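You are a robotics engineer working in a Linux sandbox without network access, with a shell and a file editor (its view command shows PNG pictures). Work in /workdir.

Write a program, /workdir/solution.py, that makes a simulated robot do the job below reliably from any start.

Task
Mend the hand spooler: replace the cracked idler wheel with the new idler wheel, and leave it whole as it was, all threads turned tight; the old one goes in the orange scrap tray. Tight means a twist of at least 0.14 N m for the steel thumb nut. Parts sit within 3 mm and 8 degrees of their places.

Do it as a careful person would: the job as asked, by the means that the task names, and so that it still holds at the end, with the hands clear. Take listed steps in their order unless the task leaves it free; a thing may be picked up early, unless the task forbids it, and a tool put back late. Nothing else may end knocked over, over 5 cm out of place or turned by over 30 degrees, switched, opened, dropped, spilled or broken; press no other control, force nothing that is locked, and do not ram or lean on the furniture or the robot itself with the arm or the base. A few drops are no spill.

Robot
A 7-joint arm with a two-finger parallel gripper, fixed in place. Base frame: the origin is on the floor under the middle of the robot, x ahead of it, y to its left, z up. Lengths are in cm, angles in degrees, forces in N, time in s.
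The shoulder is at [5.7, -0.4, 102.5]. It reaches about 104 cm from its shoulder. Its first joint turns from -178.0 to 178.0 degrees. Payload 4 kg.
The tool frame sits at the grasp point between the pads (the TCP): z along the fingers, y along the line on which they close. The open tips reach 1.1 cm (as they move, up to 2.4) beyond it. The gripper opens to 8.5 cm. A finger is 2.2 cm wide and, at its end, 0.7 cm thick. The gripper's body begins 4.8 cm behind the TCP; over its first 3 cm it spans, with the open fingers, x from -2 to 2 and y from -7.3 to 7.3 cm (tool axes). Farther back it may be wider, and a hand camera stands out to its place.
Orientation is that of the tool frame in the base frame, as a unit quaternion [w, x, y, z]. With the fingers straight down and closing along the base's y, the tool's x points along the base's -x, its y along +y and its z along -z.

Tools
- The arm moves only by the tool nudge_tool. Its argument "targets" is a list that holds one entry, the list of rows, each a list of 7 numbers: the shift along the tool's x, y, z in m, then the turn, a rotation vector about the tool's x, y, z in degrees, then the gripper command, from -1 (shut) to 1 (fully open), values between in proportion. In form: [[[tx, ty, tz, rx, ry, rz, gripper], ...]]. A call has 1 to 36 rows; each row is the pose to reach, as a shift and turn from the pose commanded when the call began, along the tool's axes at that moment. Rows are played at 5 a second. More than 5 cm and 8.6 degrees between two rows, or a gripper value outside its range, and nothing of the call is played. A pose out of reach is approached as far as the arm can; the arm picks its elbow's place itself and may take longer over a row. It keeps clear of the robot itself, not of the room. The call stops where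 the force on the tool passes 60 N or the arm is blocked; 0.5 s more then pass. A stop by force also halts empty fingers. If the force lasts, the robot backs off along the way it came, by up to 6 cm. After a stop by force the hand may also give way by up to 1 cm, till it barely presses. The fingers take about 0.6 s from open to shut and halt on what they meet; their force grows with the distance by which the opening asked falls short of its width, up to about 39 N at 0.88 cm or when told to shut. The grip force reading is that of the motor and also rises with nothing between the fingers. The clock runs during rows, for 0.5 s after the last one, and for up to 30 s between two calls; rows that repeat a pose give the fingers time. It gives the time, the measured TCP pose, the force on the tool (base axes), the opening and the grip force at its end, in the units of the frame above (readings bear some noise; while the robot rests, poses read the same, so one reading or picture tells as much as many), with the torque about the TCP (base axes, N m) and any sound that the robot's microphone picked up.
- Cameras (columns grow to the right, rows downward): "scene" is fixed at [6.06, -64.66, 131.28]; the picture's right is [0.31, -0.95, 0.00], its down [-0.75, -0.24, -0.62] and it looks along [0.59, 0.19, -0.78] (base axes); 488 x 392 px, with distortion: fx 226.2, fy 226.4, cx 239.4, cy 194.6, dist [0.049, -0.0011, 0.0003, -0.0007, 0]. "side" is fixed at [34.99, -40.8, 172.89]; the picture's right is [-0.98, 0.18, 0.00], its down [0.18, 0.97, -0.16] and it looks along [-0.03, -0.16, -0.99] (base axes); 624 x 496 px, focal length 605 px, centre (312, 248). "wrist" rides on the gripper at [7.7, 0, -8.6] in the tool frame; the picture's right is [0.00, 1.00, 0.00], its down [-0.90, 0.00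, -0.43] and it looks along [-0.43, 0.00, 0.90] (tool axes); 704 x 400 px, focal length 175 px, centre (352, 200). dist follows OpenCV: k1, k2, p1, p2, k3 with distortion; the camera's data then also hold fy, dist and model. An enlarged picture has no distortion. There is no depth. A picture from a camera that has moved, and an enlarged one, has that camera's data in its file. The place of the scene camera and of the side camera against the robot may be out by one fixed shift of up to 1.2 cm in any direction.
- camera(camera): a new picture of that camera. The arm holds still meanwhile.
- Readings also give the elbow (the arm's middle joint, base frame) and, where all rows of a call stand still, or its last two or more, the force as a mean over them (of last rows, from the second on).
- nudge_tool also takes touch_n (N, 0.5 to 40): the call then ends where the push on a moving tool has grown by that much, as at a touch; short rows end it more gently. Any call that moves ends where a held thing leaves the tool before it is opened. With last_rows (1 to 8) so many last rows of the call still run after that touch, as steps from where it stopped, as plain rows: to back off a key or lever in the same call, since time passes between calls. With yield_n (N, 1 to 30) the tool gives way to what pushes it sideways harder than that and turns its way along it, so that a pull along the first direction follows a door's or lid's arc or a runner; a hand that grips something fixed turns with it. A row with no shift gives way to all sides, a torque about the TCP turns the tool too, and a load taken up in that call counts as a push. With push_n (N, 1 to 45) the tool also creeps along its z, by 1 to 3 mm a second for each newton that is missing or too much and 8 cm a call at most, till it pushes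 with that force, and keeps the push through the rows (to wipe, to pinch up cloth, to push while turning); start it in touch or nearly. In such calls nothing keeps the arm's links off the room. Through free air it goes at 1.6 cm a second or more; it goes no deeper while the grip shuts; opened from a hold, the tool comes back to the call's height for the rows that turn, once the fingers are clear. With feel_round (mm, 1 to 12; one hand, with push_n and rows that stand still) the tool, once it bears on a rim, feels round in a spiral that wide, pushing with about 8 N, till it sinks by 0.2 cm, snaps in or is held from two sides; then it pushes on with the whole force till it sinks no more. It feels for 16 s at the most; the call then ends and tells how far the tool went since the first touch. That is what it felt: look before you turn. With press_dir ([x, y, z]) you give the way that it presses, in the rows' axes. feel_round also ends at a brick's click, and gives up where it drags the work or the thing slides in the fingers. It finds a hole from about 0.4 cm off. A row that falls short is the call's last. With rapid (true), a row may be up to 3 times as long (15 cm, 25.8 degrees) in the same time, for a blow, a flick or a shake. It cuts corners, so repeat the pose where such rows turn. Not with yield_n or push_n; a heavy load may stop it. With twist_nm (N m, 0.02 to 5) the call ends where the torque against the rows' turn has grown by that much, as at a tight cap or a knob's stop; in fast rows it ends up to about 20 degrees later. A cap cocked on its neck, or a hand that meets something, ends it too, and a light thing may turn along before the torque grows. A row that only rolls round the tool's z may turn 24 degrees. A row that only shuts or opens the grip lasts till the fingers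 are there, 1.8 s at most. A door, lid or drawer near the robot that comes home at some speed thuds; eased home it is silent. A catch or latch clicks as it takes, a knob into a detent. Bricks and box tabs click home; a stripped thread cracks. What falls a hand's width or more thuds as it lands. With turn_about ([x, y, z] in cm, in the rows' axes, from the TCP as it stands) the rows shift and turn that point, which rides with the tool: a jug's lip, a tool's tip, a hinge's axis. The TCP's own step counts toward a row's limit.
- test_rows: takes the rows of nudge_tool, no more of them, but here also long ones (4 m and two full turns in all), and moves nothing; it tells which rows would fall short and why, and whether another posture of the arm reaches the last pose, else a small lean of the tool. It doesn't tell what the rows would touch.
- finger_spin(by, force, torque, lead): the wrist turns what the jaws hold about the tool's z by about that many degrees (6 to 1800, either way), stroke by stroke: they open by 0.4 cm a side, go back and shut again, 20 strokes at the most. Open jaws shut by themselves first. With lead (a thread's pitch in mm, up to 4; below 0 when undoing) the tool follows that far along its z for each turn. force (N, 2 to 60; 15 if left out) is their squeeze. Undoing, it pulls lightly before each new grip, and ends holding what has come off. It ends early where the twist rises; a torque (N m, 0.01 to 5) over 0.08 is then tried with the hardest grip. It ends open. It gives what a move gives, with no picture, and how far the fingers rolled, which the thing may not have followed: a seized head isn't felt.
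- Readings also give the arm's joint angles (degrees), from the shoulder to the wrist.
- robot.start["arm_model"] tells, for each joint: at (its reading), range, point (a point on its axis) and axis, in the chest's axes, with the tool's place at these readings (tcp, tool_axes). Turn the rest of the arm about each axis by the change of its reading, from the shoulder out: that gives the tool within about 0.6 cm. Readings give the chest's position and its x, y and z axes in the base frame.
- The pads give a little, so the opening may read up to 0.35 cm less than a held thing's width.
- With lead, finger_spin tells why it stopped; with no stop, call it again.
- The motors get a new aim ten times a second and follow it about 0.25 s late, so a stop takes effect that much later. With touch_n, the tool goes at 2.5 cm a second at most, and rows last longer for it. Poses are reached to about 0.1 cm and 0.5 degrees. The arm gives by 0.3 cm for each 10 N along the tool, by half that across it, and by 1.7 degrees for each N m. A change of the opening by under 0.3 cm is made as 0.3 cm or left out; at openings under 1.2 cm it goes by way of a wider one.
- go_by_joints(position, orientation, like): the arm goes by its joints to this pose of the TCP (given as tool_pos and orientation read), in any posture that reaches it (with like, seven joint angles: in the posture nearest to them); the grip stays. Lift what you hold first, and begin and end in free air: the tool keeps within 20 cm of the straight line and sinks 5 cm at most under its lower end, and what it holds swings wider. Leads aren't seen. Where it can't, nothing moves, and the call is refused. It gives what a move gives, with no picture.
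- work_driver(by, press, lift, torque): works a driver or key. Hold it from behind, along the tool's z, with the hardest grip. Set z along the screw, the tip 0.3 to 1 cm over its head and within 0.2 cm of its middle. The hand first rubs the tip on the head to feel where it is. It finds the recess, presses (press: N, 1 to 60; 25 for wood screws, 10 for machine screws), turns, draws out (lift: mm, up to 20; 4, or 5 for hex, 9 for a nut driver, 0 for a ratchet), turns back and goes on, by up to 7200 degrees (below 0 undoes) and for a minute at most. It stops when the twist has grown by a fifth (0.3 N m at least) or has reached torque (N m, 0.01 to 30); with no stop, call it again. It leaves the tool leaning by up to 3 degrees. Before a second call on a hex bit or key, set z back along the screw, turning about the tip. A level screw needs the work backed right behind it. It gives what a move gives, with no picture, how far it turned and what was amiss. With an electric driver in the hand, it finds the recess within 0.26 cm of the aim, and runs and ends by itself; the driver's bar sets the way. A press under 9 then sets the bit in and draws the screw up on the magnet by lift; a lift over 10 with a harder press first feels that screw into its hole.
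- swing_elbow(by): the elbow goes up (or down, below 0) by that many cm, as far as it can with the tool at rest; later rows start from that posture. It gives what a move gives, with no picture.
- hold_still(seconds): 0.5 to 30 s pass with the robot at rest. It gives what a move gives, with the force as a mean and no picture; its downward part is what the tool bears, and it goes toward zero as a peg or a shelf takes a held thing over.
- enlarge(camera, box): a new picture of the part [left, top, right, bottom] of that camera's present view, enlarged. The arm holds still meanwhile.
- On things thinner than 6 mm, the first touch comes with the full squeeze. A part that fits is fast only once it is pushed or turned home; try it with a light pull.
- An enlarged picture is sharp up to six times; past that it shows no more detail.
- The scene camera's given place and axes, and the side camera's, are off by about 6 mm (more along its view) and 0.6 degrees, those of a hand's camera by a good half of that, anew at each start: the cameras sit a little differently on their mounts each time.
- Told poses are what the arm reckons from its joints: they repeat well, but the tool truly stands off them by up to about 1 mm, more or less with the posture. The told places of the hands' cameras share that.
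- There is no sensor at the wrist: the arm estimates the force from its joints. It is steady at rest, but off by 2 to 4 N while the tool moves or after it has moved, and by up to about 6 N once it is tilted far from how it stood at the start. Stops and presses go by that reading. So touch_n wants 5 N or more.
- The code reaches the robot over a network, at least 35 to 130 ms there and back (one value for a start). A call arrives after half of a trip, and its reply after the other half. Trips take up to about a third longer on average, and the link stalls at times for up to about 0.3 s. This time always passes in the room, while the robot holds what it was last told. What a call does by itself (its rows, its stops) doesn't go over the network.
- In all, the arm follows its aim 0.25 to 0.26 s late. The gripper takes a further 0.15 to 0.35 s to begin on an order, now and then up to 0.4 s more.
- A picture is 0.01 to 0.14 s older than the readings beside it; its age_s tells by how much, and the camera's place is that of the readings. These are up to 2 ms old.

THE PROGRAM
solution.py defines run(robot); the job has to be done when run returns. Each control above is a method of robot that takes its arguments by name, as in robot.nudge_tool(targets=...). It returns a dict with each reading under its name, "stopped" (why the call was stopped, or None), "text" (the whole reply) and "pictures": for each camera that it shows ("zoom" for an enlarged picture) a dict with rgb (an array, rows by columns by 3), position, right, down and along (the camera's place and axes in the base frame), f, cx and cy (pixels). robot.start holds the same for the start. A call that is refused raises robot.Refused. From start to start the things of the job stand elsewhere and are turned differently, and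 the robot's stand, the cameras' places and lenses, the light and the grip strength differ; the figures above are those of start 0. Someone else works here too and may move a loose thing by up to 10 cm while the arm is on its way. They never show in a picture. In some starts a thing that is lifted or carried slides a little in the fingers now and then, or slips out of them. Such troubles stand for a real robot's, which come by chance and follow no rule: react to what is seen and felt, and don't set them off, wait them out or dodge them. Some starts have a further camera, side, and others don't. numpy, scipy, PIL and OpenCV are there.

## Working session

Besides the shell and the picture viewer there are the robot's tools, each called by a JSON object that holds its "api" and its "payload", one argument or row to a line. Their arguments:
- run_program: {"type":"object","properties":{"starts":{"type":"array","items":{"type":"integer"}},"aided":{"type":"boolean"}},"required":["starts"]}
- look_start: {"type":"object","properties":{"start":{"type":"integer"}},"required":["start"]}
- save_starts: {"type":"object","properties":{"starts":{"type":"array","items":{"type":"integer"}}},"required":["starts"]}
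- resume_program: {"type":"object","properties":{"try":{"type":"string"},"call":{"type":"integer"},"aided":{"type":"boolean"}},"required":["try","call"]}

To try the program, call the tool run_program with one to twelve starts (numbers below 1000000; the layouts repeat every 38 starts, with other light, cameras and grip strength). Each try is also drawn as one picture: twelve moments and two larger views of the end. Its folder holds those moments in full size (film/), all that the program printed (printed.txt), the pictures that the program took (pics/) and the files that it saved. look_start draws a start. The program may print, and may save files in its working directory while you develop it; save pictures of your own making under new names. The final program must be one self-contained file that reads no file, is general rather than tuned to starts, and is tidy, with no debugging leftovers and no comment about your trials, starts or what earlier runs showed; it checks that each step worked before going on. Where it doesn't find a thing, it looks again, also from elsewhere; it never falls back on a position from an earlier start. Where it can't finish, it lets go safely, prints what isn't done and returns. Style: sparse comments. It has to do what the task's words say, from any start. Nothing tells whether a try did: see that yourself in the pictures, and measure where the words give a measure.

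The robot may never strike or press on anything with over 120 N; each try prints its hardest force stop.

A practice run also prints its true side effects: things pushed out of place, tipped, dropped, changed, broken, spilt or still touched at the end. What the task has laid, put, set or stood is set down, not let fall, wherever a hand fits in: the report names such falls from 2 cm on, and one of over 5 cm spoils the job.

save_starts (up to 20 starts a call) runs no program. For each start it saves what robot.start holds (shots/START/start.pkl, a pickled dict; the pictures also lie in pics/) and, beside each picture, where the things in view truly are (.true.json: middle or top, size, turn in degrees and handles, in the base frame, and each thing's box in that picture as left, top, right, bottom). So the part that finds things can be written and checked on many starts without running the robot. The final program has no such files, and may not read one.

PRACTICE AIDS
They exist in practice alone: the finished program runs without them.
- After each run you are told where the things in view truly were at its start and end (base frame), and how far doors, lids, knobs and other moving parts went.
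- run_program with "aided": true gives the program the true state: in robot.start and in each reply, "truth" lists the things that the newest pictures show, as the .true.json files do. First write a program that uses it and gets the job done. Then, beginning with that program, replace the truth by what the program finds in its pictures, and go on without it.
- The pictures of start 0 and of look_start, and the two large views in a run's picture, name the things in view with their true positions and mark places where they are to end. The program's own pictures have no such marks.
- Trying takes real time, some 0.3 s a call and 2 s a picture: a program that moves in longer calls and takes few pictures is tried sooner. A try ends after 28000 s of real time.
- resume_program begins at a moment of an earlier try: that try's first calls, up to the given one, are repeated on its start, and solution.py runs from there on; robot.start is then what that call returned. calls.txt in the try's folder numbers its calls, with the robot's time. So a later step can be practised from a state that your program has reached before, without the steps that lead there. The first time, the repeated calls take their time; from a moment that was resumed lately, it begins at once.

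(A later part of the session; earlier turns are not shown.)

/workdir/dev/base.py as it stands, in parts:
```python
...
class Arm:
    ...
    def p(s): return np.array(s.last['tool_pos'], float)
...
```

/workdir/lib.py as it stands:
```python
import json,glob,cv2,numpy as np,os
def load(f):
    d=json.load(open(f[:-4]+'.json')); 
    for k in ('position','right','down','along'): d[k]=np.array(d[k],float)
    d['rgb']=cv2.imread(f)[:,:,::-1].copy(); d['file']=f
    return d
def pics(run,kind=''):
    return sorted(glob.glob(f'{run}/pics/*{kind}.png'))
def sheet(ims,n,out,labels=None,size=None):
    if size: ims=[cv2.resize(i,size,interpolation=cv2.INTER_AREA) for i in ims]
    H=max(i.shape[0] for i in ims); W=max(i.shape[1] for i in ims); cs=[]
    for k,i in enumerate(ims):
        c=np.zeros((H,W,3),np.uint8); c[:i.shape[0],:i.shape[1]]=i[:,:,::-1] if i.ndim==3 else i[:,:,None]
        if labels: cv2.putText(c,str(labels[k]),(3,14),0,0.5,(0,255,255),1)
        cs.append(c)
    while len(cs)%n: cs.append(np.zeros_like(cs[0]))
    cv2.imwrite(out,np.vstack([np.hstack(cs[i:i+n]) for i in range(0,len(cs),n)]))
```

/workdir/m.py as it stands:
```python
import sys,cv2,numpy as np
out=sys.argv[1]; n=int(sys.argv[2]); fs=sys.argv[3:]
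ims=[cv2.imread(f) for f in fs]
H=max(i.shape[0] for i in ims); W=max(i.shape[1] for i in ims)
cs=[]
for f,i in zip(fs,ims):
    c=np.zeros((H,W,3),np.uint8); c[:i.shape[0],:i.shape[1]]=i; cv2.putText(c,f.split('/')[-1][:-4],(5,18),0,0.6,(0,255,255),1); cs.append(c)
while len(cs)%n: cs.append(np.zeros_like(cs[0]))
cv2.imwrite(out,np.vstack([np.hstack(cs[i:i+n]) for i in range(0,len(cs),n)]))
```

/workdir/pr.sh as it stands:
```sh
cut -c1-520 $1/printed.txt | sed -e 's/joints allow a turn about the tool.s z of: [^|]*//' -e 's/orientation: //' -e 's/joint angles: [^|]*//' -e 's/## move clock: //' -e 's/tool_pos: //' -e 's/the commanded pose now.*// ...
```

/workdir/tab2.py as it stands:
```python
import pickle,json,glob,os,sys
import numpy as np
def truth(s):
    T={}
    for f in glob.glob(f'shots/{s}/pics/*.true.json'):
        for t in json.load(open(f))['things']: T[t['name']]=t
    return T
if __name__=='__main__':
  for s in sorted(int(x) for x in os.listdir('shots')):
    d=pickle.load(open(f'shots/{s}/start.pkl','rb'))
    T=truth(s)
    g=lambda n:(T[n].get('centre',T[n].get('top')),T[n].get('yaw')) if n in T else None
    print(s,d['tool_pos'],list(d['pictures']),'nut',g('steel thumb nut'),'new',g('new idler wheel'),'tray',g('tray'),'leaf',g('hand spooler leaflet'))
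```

View /workdir/v/a.png

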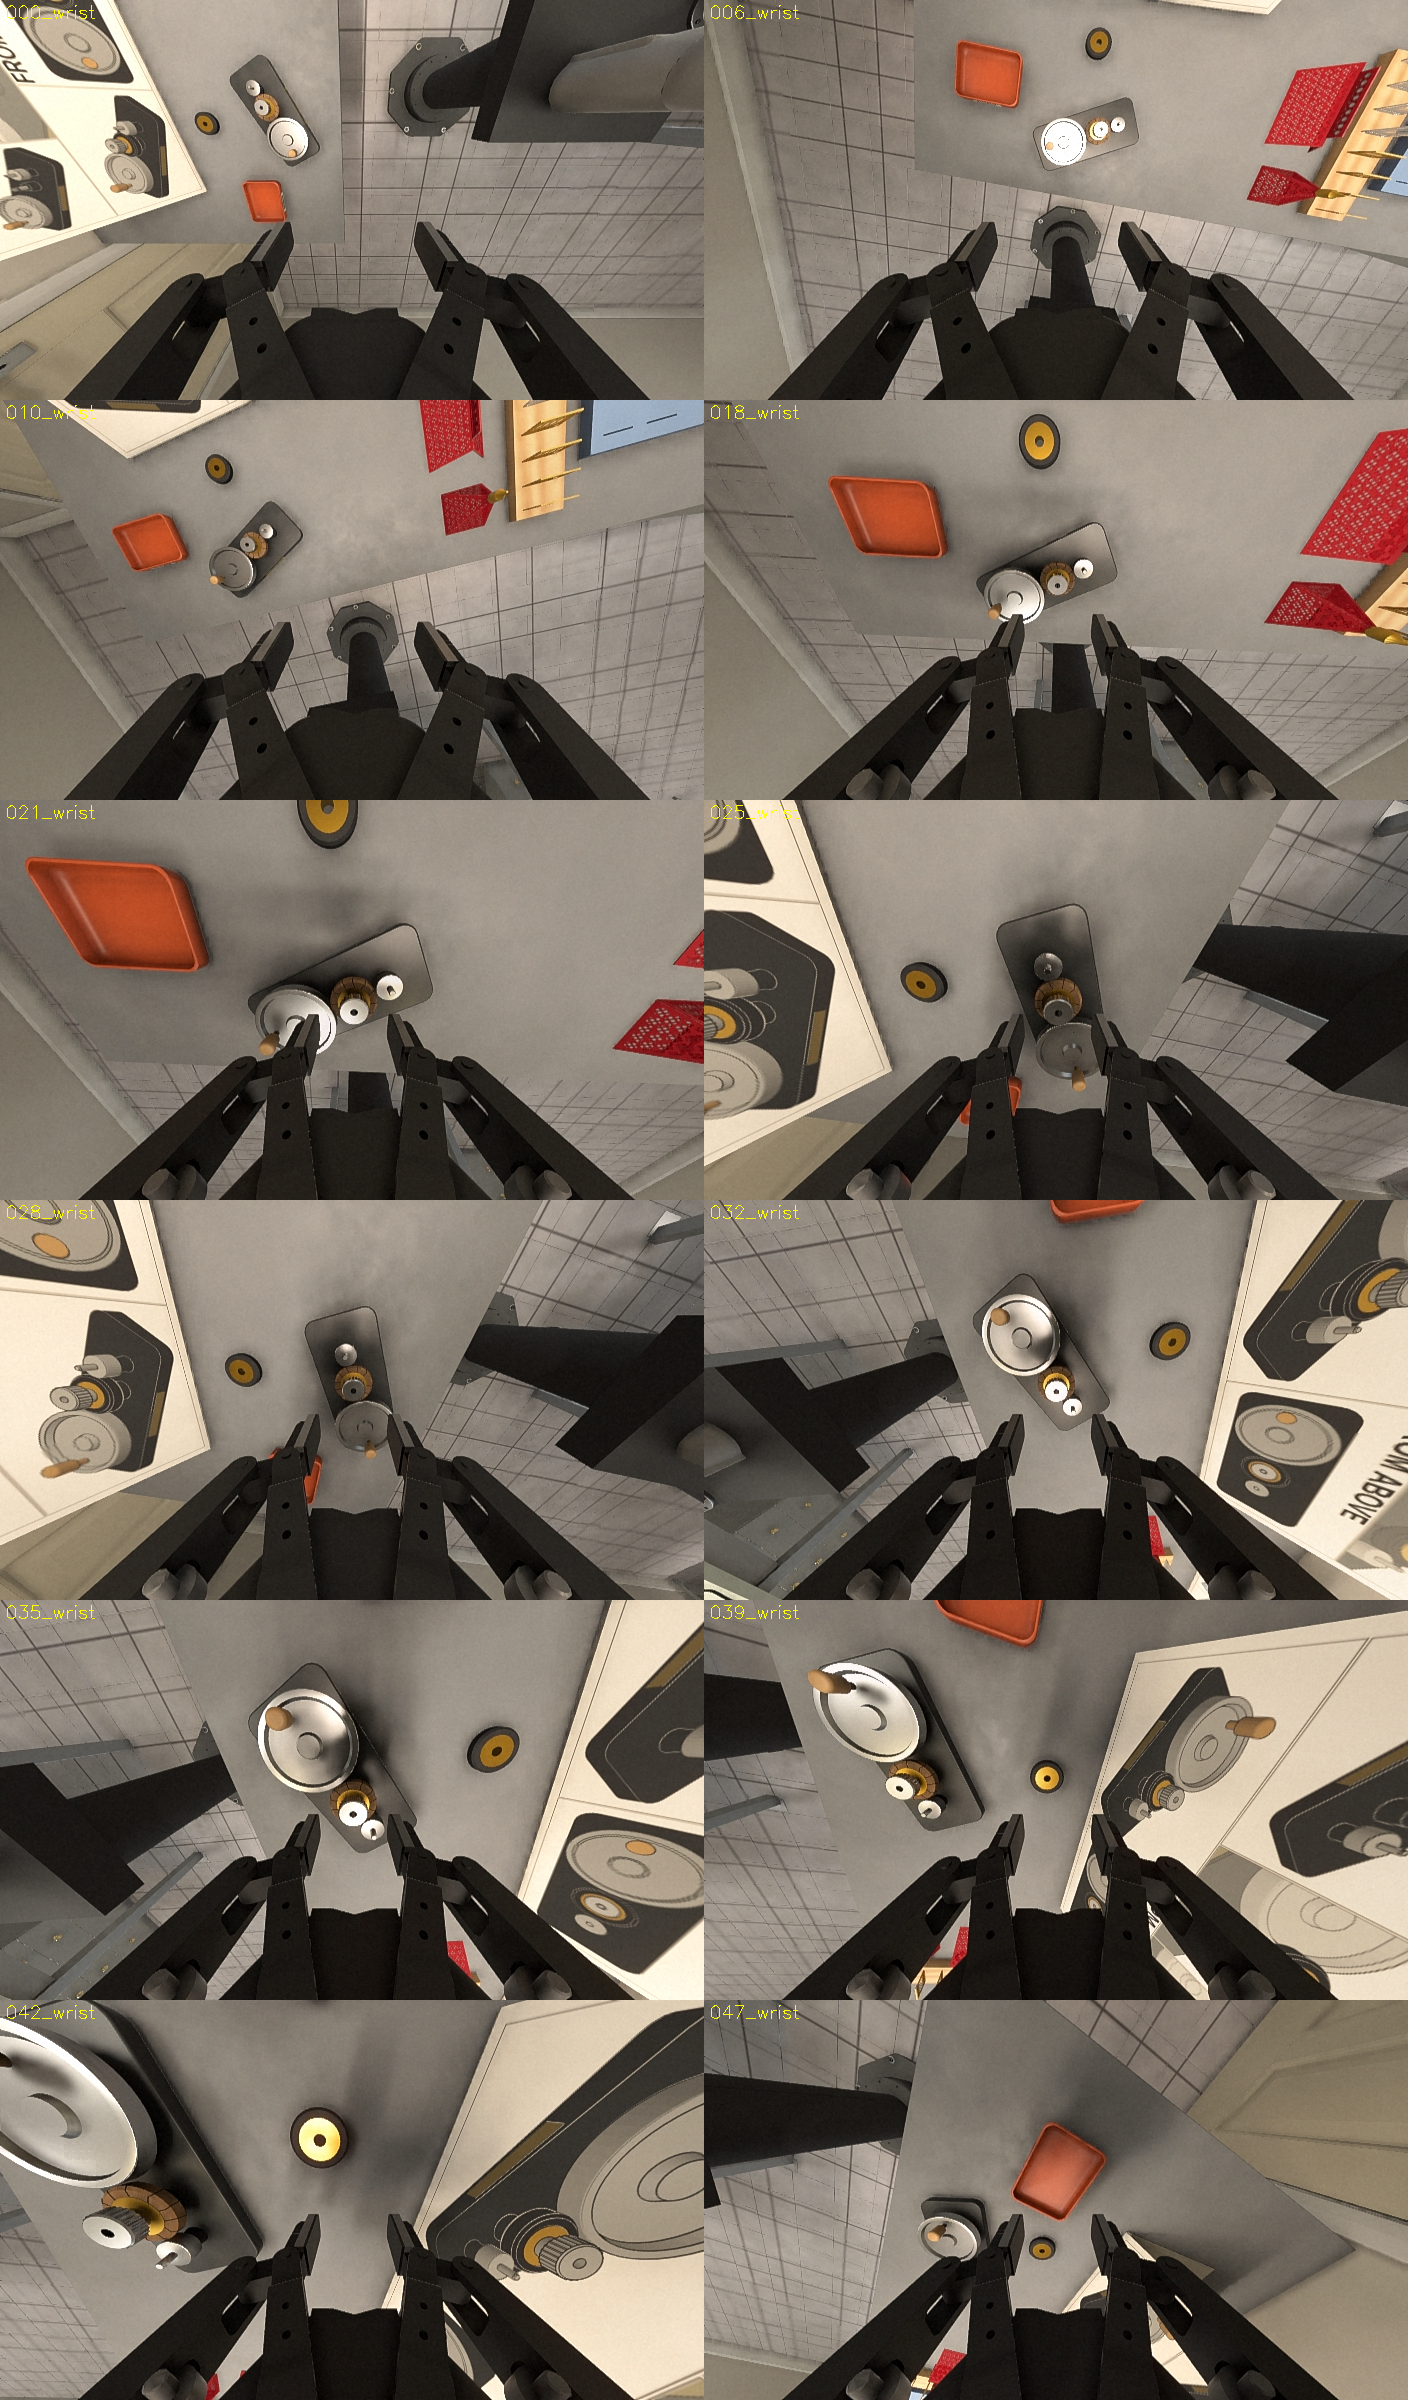

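```bash
cd /workdir; python3 -c "
from lib import *
fs=pics('runs/008_start0','zoom')+pics('runs/009_start0','zoom')+pics('runs/010_start0','zoom')
sheet([load(f)['rgb'] for f in fs],4,'v/a.png',[f[5:8]+f.split('/')[-1][:3] for f in fs],(440,250))
print(len(fs))
"; bash pr.sh runs/009_start0 | cut -c1-260 | tail -60
```

```text
23
249.3 | [50.09, -58.71, 86.95] | [0.007, -0.498, 0.865, -0.06] | force: [-0.2, -1.4, -0.5] | moment: [0.05, 0.19, 0.04] | grip_width: 4.41 | finger_force: 38.6 | | 
250.7 | [49.92, -58.67, 78.03] | [0.006, -0.499, 0.866, -0.039] | force: [-0.4, -0.2, -1.3] | moment: [-0.2, 0.12, 0.12] | grip_width: 4.41 | finger_force: 39.1 | | 
252.5 | [50.04, -58.73, 76.96] | [0.002, -0.499, 0.866, -0.037] | force: [-1.8, -0.4, 0.1] | moment: [-0.13, -0.02, 0.36] | grip_width: 4.41 | finger_force: 38.8 | | | stopped in row 7: the force on the tool changed by as much as was asked; 
253.7 | [49.96, -58.72, 76.94] | [0.006, -0.499, 0.866, -0.039] | force: [1.0, -0.7, -1.1] | mean force: [1.02, -0.87, -1.17] | moment: [-0.09, 0.31, 0.14] | grip_width: 5.55 | finger_force: 0.0 | | 
255.0 | [50.04, -58.74, 87.06] | [0.007, -0.502, 0.862, -0.061] | force: [0.1, -1.2, 0.1] | moment: [-0.03, 0.21, 0.16] | grip_width: 5.55 | finger_force: 0.0 | | 
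   truth steel thumb nut [19.6, -57.5, 74.8] 60.0 0
   truth hand spooler [28.4, -61.9, 76.4] -120.0 0
   truth cracked idler wheel [50.2, -58.8, 75.0] -119.0 0
   truth new idler wheel [11.8, -49.4, 74.6] -13.0 0
256.8 | [27.49, -63.32, 86.9] | [0.001, -0.498, 0.867, -0.001] | force: [1.0, -0.8, 0.0] | moment: [0.02, 0.13, 0.05] | grip_width: 5.55 | finger_force: 0.0 | | 
257.7 | [27.47, -63.56, 83.31] | [-0.001, -0.501, 0.866, 0.0] | force: [-0.3, -0.7, 1.9] | moment: [0.01, 0.1, -0.01] | grip_width: 5.55 | finger_force: 0.2 | | 
258.6 | [27.41, -63.3, 86.7] | [0.0, -0.5, 0.866, 0.003] | force: [-1.0, 0.0, -0.2] | moment: [-0.32, 0.18, 0.19] | grip_width: 5.55 | finger_force: 0.2 | | 
260.4 | [11.8, -49.35, 86.91] | [-0.001, -0.501, 0.866, -0.004] | force: [-0.2, -0.7, 0.4] | moment: [0.03, 0.09, 0.25] | grip_width: 5.55 | finger_force: 0.1 | | 
262.1 | [11.9, -49.4, 76.36] | [0.0, -0.498, 0.867, 0.003] | force: [-0.6, -0.7, 1.3] | moment: [-0.05, 0.1, 0.12] | grip_width: 5.55 | finger_force: 0.0 | | 
263.9 | [11.88, -49.46, 76.41] | [0.003, -0.498, 0.867, -0.002] | force: [-0.3, -0.5, -0.9] | mean force: [-0.61, -0.82, -0.43] | moment: [-0.09, 0.05, 0.23] | grip_width: 4.41 | finger_force: 38.5 | | 
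   truth new idler wheel [11.9, -49.6, 74.6] -13.0 0
265.2 | [11.85, -49.35, 85.1] | [-0.001, -0.501, 0.866, 0.0] | force: [0.0, -1.7, -0.1] | moment: [0.02, 0.01, -0.12] | grip_width: 4.41 | finger_force: 38.6 | | 
267.1 | [27.46, -63.48, 84.9] | [0.0, -0.501, 0.866, 0.0] | force: [-0.9, -1.1, 0.4] | moment: [0.06, 0.36, -0.02] | grip_width: 4.41 | finger_force: 38.5 | | 
   truth new idler wheel [27.5, -63.6, 83.1] -13.0 0
268.1 | [27.46, -63.44, 81.46] | [0.0, -0.501, 0.866, 0.001] | force: [-0.5, -0.8, -1.0] | moment: [-0.11, 0.13, 0.13] | grip_width: 4.41 | finger_force: 38.6 | | 
   truth new idler wheel [27.5, -63.5, 79.6] -13.0 0
271.2 | [27.52, -63.49, 80.47] | [-0.001, -0.501, 0.866, -0.002] | force: [-0.9, -1.3, 1.0] | moment: [-0.27, -0.15, 0.23] | grip_width: 4.41 | finger_force: 38.7 | | | stopped in row 12: the force on the tool changed by as much as was asked; 
   truth new idler wheel [27.5, -63.6, 78.7] -13.0 0
272.5 | [27.52, -63.49, 80.46] | [0.0, -0.497, 0.868, 0.003] | force: [-0.3, -2.0, 0.1] | mean force: [-0.38, -1.98, 0.02] | moment: [0.06, 0.16, 0.14] | grip_width: 5.64 | finger_force: 0.0 | | 
273.4 | [27.42, -63.4, 86.09] | [0.0, -0.501, 0.866, -0.001] | force: [-1.0, -2.1, -0.7] | moment: [0.35, 0.08, -0.08] | grip_width: 5.64 | finger_force: 0.0 | | 
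   truth new idler wheel [27.5, -63.4, 77.4] -13.0 0
274.9 | [19.62, -57.48, 85.92] | [0.0, -0.501, 0.866, -0.001] | force: [-0.6, -2.0, -0.4] | moment: [0.18, 0.0, 0.17] | grip_width: 3.84 | finger_force: 0.0 | | 
276.4 | [19.47, -57.52, 76.88] | [0.0, -0.501, 0.866, 0.001] | force: [0.0, -0.5, 0.7] | moment: [-0.03, 0.29, 0.29] | grip_width: 3.84 | finger_force: 0.2 | | 
277.6 | [19.47, -57.51, 76.89] | [0.0, -0.501, 0.866, 0.001] | force: [0.6, -0.5, 0.7] | mean force: [0.61, -0.45, 0.76] | moment: [0.05, 0.34, 0.3] | grip_width: 2.52 | finger_force: 38.7 | | 
   truth steel thumb nut [19.6, -57.5, 74.9] 60.0 0
278.9 | [19.64, -57.48, 84.99] | [0.0, -0.501, 0.866, 0.001] | force: [-1.8, -1.5, 0.7] | moment: [0.03, -0.1, 0.11] | grip_width: 2.52 | finger_force: 38.9 | | 
280.2 | [27.46, -63.52, 85.1] | [0.0, -0.5, 0.866, 0.0] | force: [0.2, 0.4, -1.4] | moment: [-0.32, 0.24, 0.12] | grip_width: 2.52 | finger_force: 38.9 | | 
   truth steel thumb nut [27.6, -63.5, 83.1] 60.0 0
281.2 | [27.55, -63.42, 82.28] | [0.0, -0.5, 0.866, 0.0] | force: [0.0, -1.0, -0.5] | moment: [0.08, 0.15, 0.21] | grip_width: 2.52 | finger_force: 38.6 | | 
283.5 | [27.42, -63.47, 81.54] | [0.0, -0.5, 0.866, 0.0] | force: [-0.2, -2.5, 1.4] | moment: [0.12, 0.28, 0.28] | grip_width: 2.52 | finger_force: 38.7 | | | stopped in row 9: the force on the tool changed by as much as was asked; 
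   truth steel thumb nut [27.5, -63.5, 79.5] 60.0 0
```

View /workdir/v/a.png

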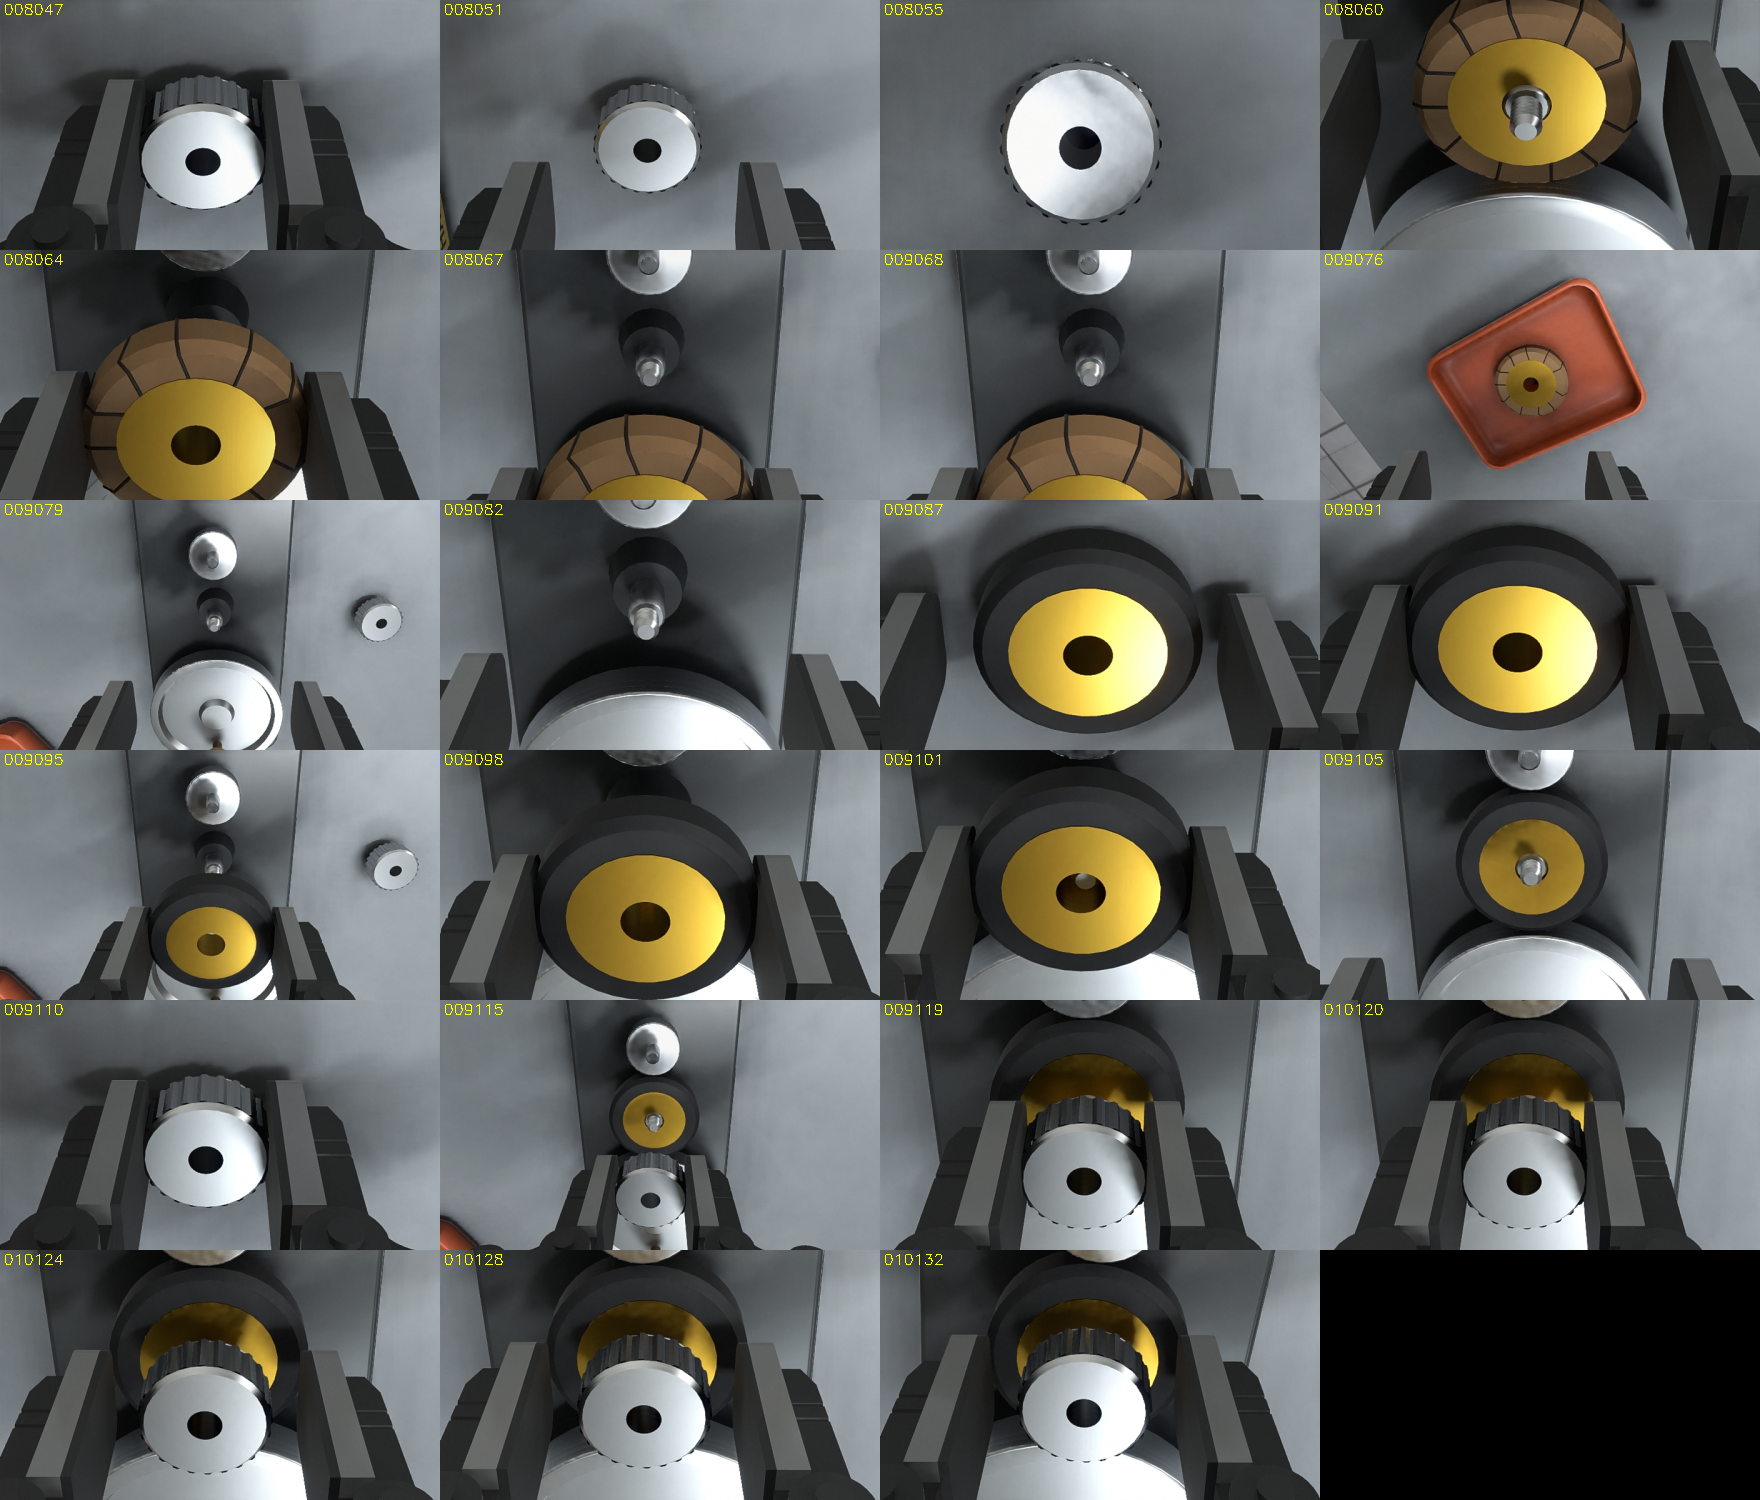

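```bash
cd /workdir; grep -h "commanded pose" runs/0*/printed.txt | cut -c150-900 | head -3; echo; grep -v truth runs/010_start0/printed.txt | cut -c1-700 | head -12; echo; grep -v truth runs/006_start0/printed.txt | cut -c1-700 | tail -8; python3 -c "
from lib import *
fs=[f'shots/{s}/pics/000_wrist.png' for s in range(38)]
sheet([load(f)['rgb'] for f in fs],6,'v/a.png',list(range(38)),(300,170))
"
```

```text
 0.25] | grip_width: 0.0 | finger_force: 31.6 | joint angles: [-99.9, 84.9, -93.6, 82.9, 92.6, 92.9, 175.0] | out of reach, approached as far as the arm can: row 2 (row 2: joint 7 at its end (1 is at the shoulder); short by 0.4 cm and 1.0 degrees) | joints allow a turn about the tool's z of: [350.0, 0.0] | stopped in row 2: the force on the tool changed by as much as was asked; the commanded pose now lies on the row's line, as far along as the tool got
.41] | grip_width: 2.52 | finger_force: 38.7 | joint angles: [-67.7, 55.2, 18.1, 73.4, -18.2, 54.4, -31.0] | joints allow a turn about the tool's z of: [170.0, -250.0] | stopped in row 6: the force on the tool changed by as much as was asked; the commanded pose now lies on the row's line, as far along as the tool got
.02, 0.36] | grip_width: 4.41 | finger_force: 38.8 | joint angles: [-48.9, 73.6, 19.7, 29.3, -19.3, 74.4, -61.5] | joints allow a turn about the tool's z of: [120.0, -250.0] | stopped in row 7: the force on the tool changed by as much as was asked; the commanded pose now lies on the row's line, as far along as the tool got

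## spin clock: 342.8 | tool_pos: [27.51, -63.39, 81.24] | orientation: [-0.004, -0.494, 0.869, -0.007] | force: [-1.8, -1.5, -1.1] | mean force: [-1.68, -1.47, -1.02] | moment: [-0.03, -0.07, 0.01] | grip_width: 3.75 | finger_force: 0.0 | joint angles: [-64.7, 61.5, 18.5, 49.1, -17.0, 70.5, -41.5] | fingers rolled: 720.0 | strokes: 6
## spin clock: 403.4 | tool_pos: [27.5, -63.43, 81.04] | orientation: [-0.003, -0.492, 0.87, -0.007] | force: [-1.1, 0.5, -0.5] | mean force: [-1.04, -0.09, -0.79] | moment: [-0.17, -0.05, 0.13] | grip_width: 3.75 | finger_force: 0.2 | joint angles: [-64.8, 61.8, 18.4, 48.9, -17.0, 70.5, -41.7] | fingers rolled: 720.0 | strokes: 6
## spin clock: 470.5 | tool_pos: [27.49, -63.43, 80.81] | orientation: [-0.004, -0.546, 0.838, -0.012] | force: [-0.2, -0.9, -0.6] | mean force: [-0.14, -0.99, -0.47] | moment: [-0.1, 0.18, 0.18] | grip_width: 3.75 | finger_force: 0.1 | joint angles: [-65.3, 61.3, 16.8, 50.2, -15.8, 68.9, -34.9] | fingers rolled: 682.0 | strokes: 7 | stopped: the twist at the wrist rose to the torque asked for
## move clock: 471.4 | tool_pos: [27.41, -63.48, 80.83] | orientation: [0.0, -0.545, 0.838, -0.001] | force: [0.9, -0.3, -0.7] | moment: [-0.17, 0.3, 0.2] | grip_width: 3.75 | finger_force: 0.0 | joint angles: [-65.7, 62.5, 16.9, 47.3, -15.7, 71.7, -35.3] | joints allow a turn about the tool's z of: [150.0, -230.0]
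## move clock: 472.7 | tool_pos: [27.43, -63.54, 80.95] | orientation: [0.0, -0.545, 0.838, -0.001] | force: [0.2, -1.4, -0.7] | mean force: [-0.02, -1.09, -0.66] | moment: [-0.04, 0.17, 0.3] | grip_width: 2.52 | finger_force: 38.6 | joint angles: [-65.7, 62.4, 16.9, 47.3, -15.7, 71.8, -35.3] | joints allow a turn about the tool's z of: [150.0, -230.0]
## twist clock: 474.9 | tool_pos: [27.42, -63.54, 80.95] | orientation: [0.0, -0.514, 0.858, 0.001] | force: [0.2, -1.9, -0.4] | moment: [0.19, 0.11, -0.01] | grip_width: 2.52 | finger_force: 38.8 | joint angles: [-65.5, 62.8, 17.7, 46.6, -16.5, 72.6, -39.4] | joints allow a turn about the tool's z of: [150.0, -240.0] | stopped in row 6: the torque grew by the amount asked; the commanded pose is now the measured one
## hold clock: 476.5 | tool_pos: [27.42, -63.54, 80.95] | orientation: [0.0, -0.514, 0.858, 0.001] | force: [-0.1, -1.5, -1.0] | mean force: [0.05, -1.69, -0.84] | moment: [0.2, 0.1, 0.0] | grip_width: 2.52 | finger_force: 38.9 | joint angles: [-65.5, 62.8, 17.7, 46.6, -16.5, 72.7, -39.3]
## move clock: 477.9 | tool_pos: [27.42, -63.55, 80.95] | orientation: [0.0, -0.514, 0.858, 0.001] | force: [-0.7, -0.5, -0.3] | mean force: [-0.65, -0.62, -0.42] | moment: [-0.02, 0.11, 0.11] | grip_width: 3.69 | finger_force: 0.0 | joint angles: [-65.5, 62.8, 17.7, 46.6, -16.5, 72.7, -39.3] | joints allow a turn about the tool's z of: [150.0, -240.0]
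## move clock: 479.2 | tool_pos: [27.42, -63.54, 80.95] | orientation: [0.0, -0.514, 0.858, 0.001] | force: [-0.9, -0.6, -0.6] | mean force: [-0.96, -0.63, -0.44] | moment: [-0.03, 0.08, 0.08] | grip_width: 2.52 | finger_force: 38.7 | joint angles: [-65.5, 62.8, 17.7, 46.6, -16.5, 72.7, -39.4] | joints allow a turn about the tool's z of: [150.0, -240.0]
## twist clock: 480.3 | tool_pos: [27.42, -63.54, 80.95] | orientation: [0.0, -0.508, 0.862, 0.001] | force: [0.3, -1.0, -0.6] | moment: [-0.01, 0.07, -0.15] | grip_width: 2.52 | finger_force: 39.1 | joint angles: [-65.4, 62.8, 17.8, 46.6, -16.6, 72.7, -40.1] | joints allow a turn about the tool's z of: [150.0, -240.0] | stopped in row 3: the torque grew by the amount asked; the commanded pose is now the measured one
## hold clock: 481.8 | tool_pos: [27.42, -63.54, 80.95] | orientation: [0.001, -0.508, 0.861, 0.002] | force: [0.3, -0.9, -0.6] | mean force: [0.29, -0.98, -0.54] | moment: [-0.01, 0.07, -0.13] | grip_width: 2.52 | finger_force: 38.3 | joint angles: [-65.5, 62.8, 17.8, 46.6, -16.6, 72.7, -40.0]
## move clock: 483.2 | tool_pos: [27.42, -63.54, 80.96] | orientation: [0.001, -0.512, 0.859, 0.002] | force: [-1.3, -1.7, -0.9] | mean force: [-1.2, -1.45, -0.91] | moment: [0.18, 0.03, -0.05] | grip_width: 3.69 | finger_force: 0.1 | joint angles: [-65.5, 62.8, 17.7, 46.6, -16.5, 72.7, -39.5] | joints allow a turn about the tool's z of: [150.0, -240.0]

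## spin clock: 34.3 | tool_pos: [27.45, -63.44, 81.03] | orientation: [-0.002, 0.865, 0.502, 0.0] | force: [0.1, 0.0, -1.1] | mean force: [0.0, -0.07, -0.97] | moment: [0.0, -0.01, 0.02] | grip_width: 3.75 | finger_force: 0.1 | joint angles: [-79.8, 64.9, -26.3, 45.5, 24.8, 73.8, 120.8] | fingers rolled: -360.0 | strokes: 3
## spin clock: 72.7 | tool_pos: [27.44, -63.48, 81.17] | orientation: [-0.001, 0.863, 0.505, -0.005] | force: [-0.6, -0.4, -0.5] | mean force: [-0.48, -0.41, -0.73] | moment: [-0.08, 0.16, 0.04] | grip_width: 3.75 | finger_force: 0.1 | joint angles: [-77.7, 63.8, -20.0, 45.8, 19.3, 72.8, 123.3] | fingers rolled: -360.0 | strokes: 3
## spin clock: 110.4 | tool_pos: [27.47, -63.42, 81.24] | orientation: [0.004, 0.862, 0.507, -0.003] | force: [0.2, -1.5, -0.2] | mean force: [0.28, -1.54, -0.16] | moment: [0.05, -0.04, 0.19] | grip_width: 3.75 | finger_force: 0.1 | joint angles: [-77.0, 62.8, -17.0, 47.1, 16.2, 71.3, 124.8] | fingers rolled: -360.0 | strokes: 3
## spin clock: 147.9 | tool_pos: [27.47, -63.4, 81.31] | orientation: [0.008, 0.862, 0.507, -0.003] | force: [-0.8, -1.8, -1.3] | mean force: [-0.86, -1.64, -1.07] | moment: [0.15, 0.08, 0.2] | grip_width: 3.75 | finger_force: 0.0 | joint angles: [-76.8, 62.2, -15.6, 48.2, 14.7, 70.2, 125.4] | fingers rolled: -360.0 | strokes: 3
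## spin clock: 185.9 | tool_pos: [27.48, -63.39, 81.34] | orientation: [0.009, 0.861, 0.509, -0.001] | force: [-0.9, -1.5, 0.3] | mean force: [-0.85, -1.43, 0.28] | moment: [0.09, -0.11, 0.23] | grip_width: 3.75 | finger_force: 0.0 | joint angles: [-76.7, 62.0, -14.9, 48.5, 13.9, 69.9, 126.1] | fingers rolled: -360.0 | strokes: 3
## spin clock: 221.4 | tool_pos: [27.45, -63.4, 81.95] | orientation: [0.012, 0.86, 0.51, 0.005] | force: [-0.5, -0.9, -0.9] | moment: [-0.03, 0.21, -0.19] | grip_width: 2.52 | finger_force: 38.6 | joint angles: [-77.0, 61.3, -14.8, 48.6, 13.0, 69.9, 126.8] | fingers rolled: -360.0 | strokes: 3 | stopped: it has come off its thread and is still held
## move clock: 222.9 | tool_pos: [27.44, -63.39, 83.96] | orientation: [0.012, 0.86, 0.51, 0.005] | force: [-0.4, -0.2, -1.0] | moment: [-0.13, 0.04, -0.04] | grip_width: 2.52 | finger_force: 39.0 | joint angles: [-76.9, 60.1, -14.9, 47.4, 12.8, 72.3, 127.0] | joints allow a turn about the tool's z of: [330.0, -60.0]
## move clock: 224.4 | tool_pos: [27.44, -63.34, 86.03] | orientation: [0.012, 0.86, 0.51, 0.005] | force: [-0.6, -1.0, 0.1] | moment: [0.26, 0.02, -0.24] | grip_width: 2.52 | finger_force: 38.8 | joint angles: [-76.8, 59.1, -15.1, 45.9, 12.6, 74.9, 127.2] | joints allow a turn about the tool's z of: [330.0, -50.0]
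```

View /workdir/v/a.png

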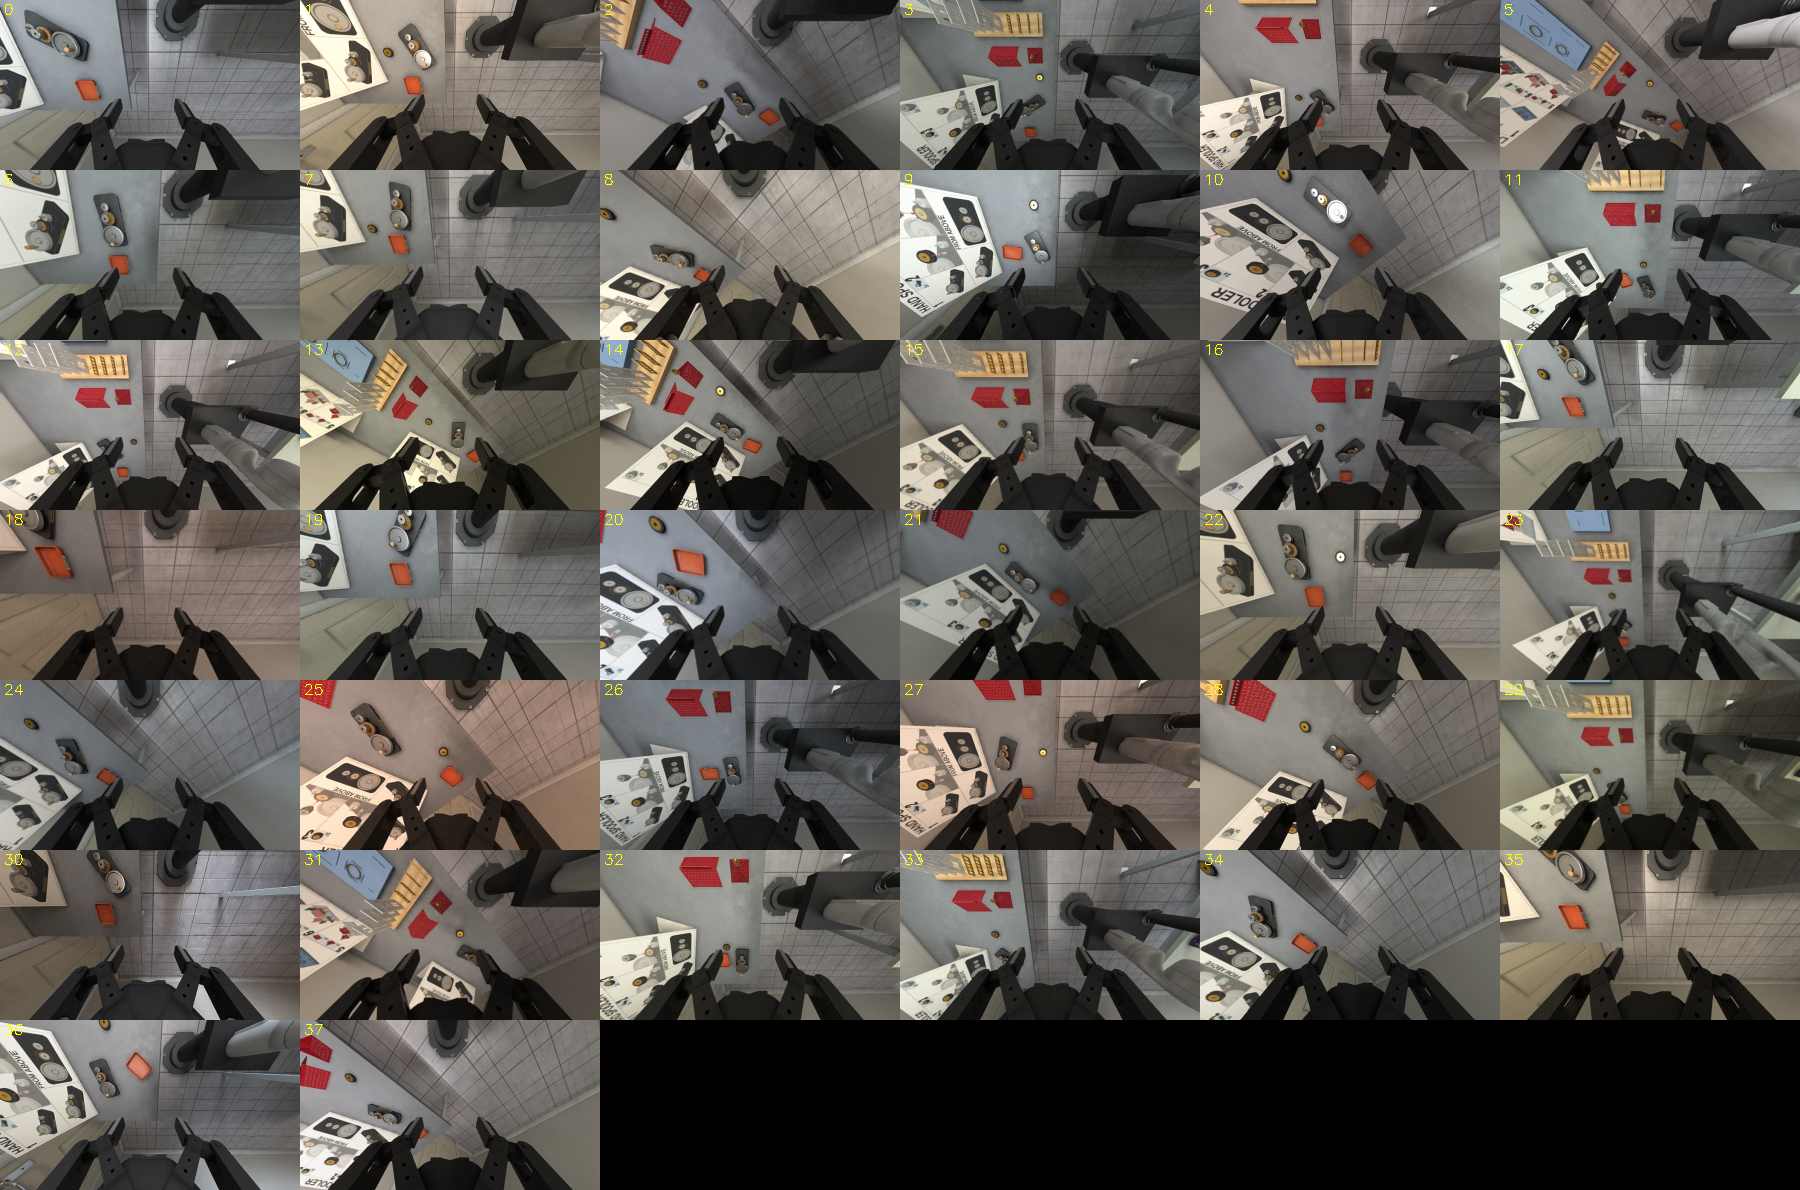

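```bash
cd /workdir; ls runs/010_start0 runs/010_start0/film; grep -i truth runs/010_start0/printed.txt | cut -c1-400 | tail -5; tail -5 runs/011_start0/printed.txt | cut -c1-400; python3 -c "
from tab2 import *
import math
for s in range(38):
    T=truth(s); d=pickle.load(open(f'shots/{s}/start.pkl','rb'))
    pol=lambda p:(round(math.degrees(math.atan2(p[1],p[0]-6))),round(math.hypot(p[0]-6,p[1])))
    n=np.array(T['steel thumb nut']['centre']);w=np.array(T['new idler wheel']['centre']);t=np.array(T['tray']['top'])
    L=T.get('hand spooler leaflet')
    def dl(p):
        a=math.radians(L['yaw']); q=p[:2]-np.array(L['centre'][:2]); u=abs(q@[math.cos(a),math.sin(a)])-L['size'][0]/2; v=abs(q@[-math.sin(a),math.cos(a)])-L['size'][1]/2
        return round(math.hypot(max(u,0),max(v,0)))
    seg=lambda a,b:min(dl(a+(b-a)*k) for k in np.linspace(0,1,30))
    print(s,'st',pol(d['tool_pos']),'nut',pol(n),'whl',pol(w),'tray',pol(t),'leaf',(dl(n),dl(w),dl(t),seg(n,w),seg(n,t),seg(t,w)) if L else '', 'nw',round(np.linalg.norm(n-w)))
print(L); print(list(T))
"
```

```text
runs/010_start0:
calls.txt
film
film.png
pics
printed.txt
solution.py

runs/010_start0/film:
00_248s.png
01_262s.png
02_262s.png
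03_276s.png
04_276s.png
05_343s.png
06_343s.png
07_403s.png
08_403s.png
09_470s.png
10_470s.png
11_493s.png
   truth hand spooler [28.4, -61.9, 76.4] -120.0 0
   truth steel thumb nut [27.5, -63.5, 78.9] 61.0 0
   truth hand spooler [28.4, -61.9, 76.4] -120.0 0
   truth steel thumb nut [27.5, -63.5, 78.9] 60.0 0
   truth hand spooler [28.4, -61.9, 76.4] -120.0 0
step -2 head -122.20 j7 -42.9 M [-0.01, 0.12, -0.02] nut 82.0 [27.5, -63.5, 78.9] sp -120.0 None None
step -2 head -120.25 j7 -41.1 M [-0.2, -0.04, 0.01] nut 84.0 [27.5, -63.5, 78.9] sp -120.0 None None
step -2 head -117.90 j7 -38.9 M [-0.3, 0.15, 0.06] nut 87.0 [27.5, -63.5, 78.9] sp -120.0 None None
step -2 head -115.89 j7 -37.1 M [-0.04, -0.1, 0.17] nut 89.0 [27.5, -63.5, 78.9] sp -120.0 None None
step -2 head -113.92 j7 -35.2 M [-0.16, 0.03, 0.08] nut 91.0 [27.5, -63.5, 78.9] sp -120.0 None None
0 st (-41, 44) nut (-71, 67) whl (-83, 50) tray (-53, 73) leaf  nw 21
1 st (-74, 44) nut (-86, 58) whl (-85, 72) tray (-69, 68) leaf  nw 15
2 st (-41, 37) nut (-35, 52) whl (-53, 59) tray (-13, 58) leaf  nw 19
3 st (-105, 39) nut (-73, 51) whl (-95, 43) tray (-51, 69) leaf  nw 20
4 st (-104, 39) nut (-76, 58) whl (-80, 73) tray (-62, 72) leaf  nw 16
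5 st (-73, 45) nut (-38, 67) whl (-61, 49) tray (-18, 67) leaf  nw 29
6 st (-57, 47) nut (-72, 56) whl (-91, 50) tray (-54, 66) leaf (15, 13, 19, 13, 15, 13) nw 20
7 st (-56, 42) nut (-80, 58) whl (-75, 78) tray (-66, 70) leaf  nw 22
8 st (7, 48) nut (-31, 67) whl (-53, 65) tray (-16, 74) leaf  nw 25
9 st (-78, 44) nut (-73, 53) whl (-95, 51) tray (-73, 68) leaf  nw 20
10 st (-23, 49) nut (-43, 42) whl (-62, 48) tray (-15, 51) leaf (17, 15, 14, 15, 14, 13) nw 17
11 st (-96, 46) nut (-59, 57) whl (-76, 52) tray (-69, 68) leaf  nw 17
12 st (-114, 40) nut (-78, 66) whl (-81, 48) tray (-56, 70) leaf  nw 19
13 st (-67, 43) nut (-44, 49) whl (-62, 59) tray (-20, 60) leaf  nw 21
14 st (-53, 42) nut (-53, 60) whl (-69, 51) tray (-32, 61) leaf (12, 26, 10, 12, 10, 10) nw 19
15 st (-111, 44) nut (-88, 53) whl (-95, 68) tray (-74, 67) leaf  nw 17
16 st (-105, 47) nut (-74, 46) whl (-92, 61) tray (-51, 62) leaf  nw 22
17 st (-23, 40) nut (-72, 53) whl (-71, 71) tray (-56, 70) leaf  nw 18
18 st (-20, 49) nut (-68, 53) whl (-92, 51) tray (-54, 66) leaf  nw 22
19 st (-37, 49) nut (-67, 50) whl (-87, 58) tray (-54, 66) leaf  nw 21
20 st (-10, 44) nut (-41, 63) whl (-57, 46) tray (-40, 48) leaf  nw 23
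21 st (-29, 41) nut (-44, 51) whl (-60, 47) tray (-15, 51) leaf (9, 13, 18, 9, 9, 13) nw 15
22 st (-71, 44) nut (-87, 63) whl (-83, 45) tray (-68, 63) leaf  nw 18
23 st (-120, 40) nut (-79, 59) whl (-97, 60) tray (-56, 70) leaf  nw 19
24 st (16, 40) nut (-34, 51) whl (-54, 49) tray (-13, 58) leaf  nw 19
25 st (-21, 49) nut (-52, 60) whl (-24, 51) tray (-16, 63) leaf  nw 29
26 st (-99, 38) nut (-80, 49) whl (-65, 65) tray (-80, 64) leaf  nw 22
27 st (-91, 42) nut (-87, 67) whl (-86, 46) tray (-60, 68) leaf  nw 21
28 st (-33, 49) nut (-36, 53) whl (-55, 56) tray (-16, 63) leaf (26, 28, 18, 26, 18, 18) nw 18
29 st (-105, 39) nut (-70, 66) whl (-85, 72) tray (-53, 73) leaf  nw 20
30 st (-38, 50) nut (-68, 52) whl (-93, 43) tray (-54, 66) leaf  nw 23
31 st (-72, 47) nut (-41, 49) whl (-59, 46) tray (-13, 58) leaf  nw 16
32 st (-86, 41) nut (-57, 55) whl (-69, 59) tray (-62, 66) leaf  nw 13
33 st (-109, 39) nut (-77, 68) whl (-91, 69) tray (-60, 79) leaf  nw 18
34 st (19, 49) nut (-29, 51) whl (-53, 46) tray (-9, 61) leaf  nw 21
35 st (-23, 48) nut (-66, 54) whl (-87, 46) tray (-51, 69) leaf  nw 21
36 st (-66, 43) nut (-78, 65) whl (-97, 58) tray (-79, 46) leaf  nw 22
37 st (3, 38) nut (-36, 69) whl (-55, 60) tray (-16, 74) leaf  nw 23
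None
['hand spooler', 'new idler wheel', 'steel thumb nut', 'cracked idler wheel', 'tray']
```

```bash
cd /workdir; python3 m.py v/a.png 2 runs/010_start0/film/01_262s.png runs/010_start0/film/03_276s.png runs/012_start7/film/10*.png runs/012_start1/film/09*.png; python3 -c "
import cv2; print(cv2.imread('v/a.png').shape)"
```

```text
(800, 1280, 3)
```

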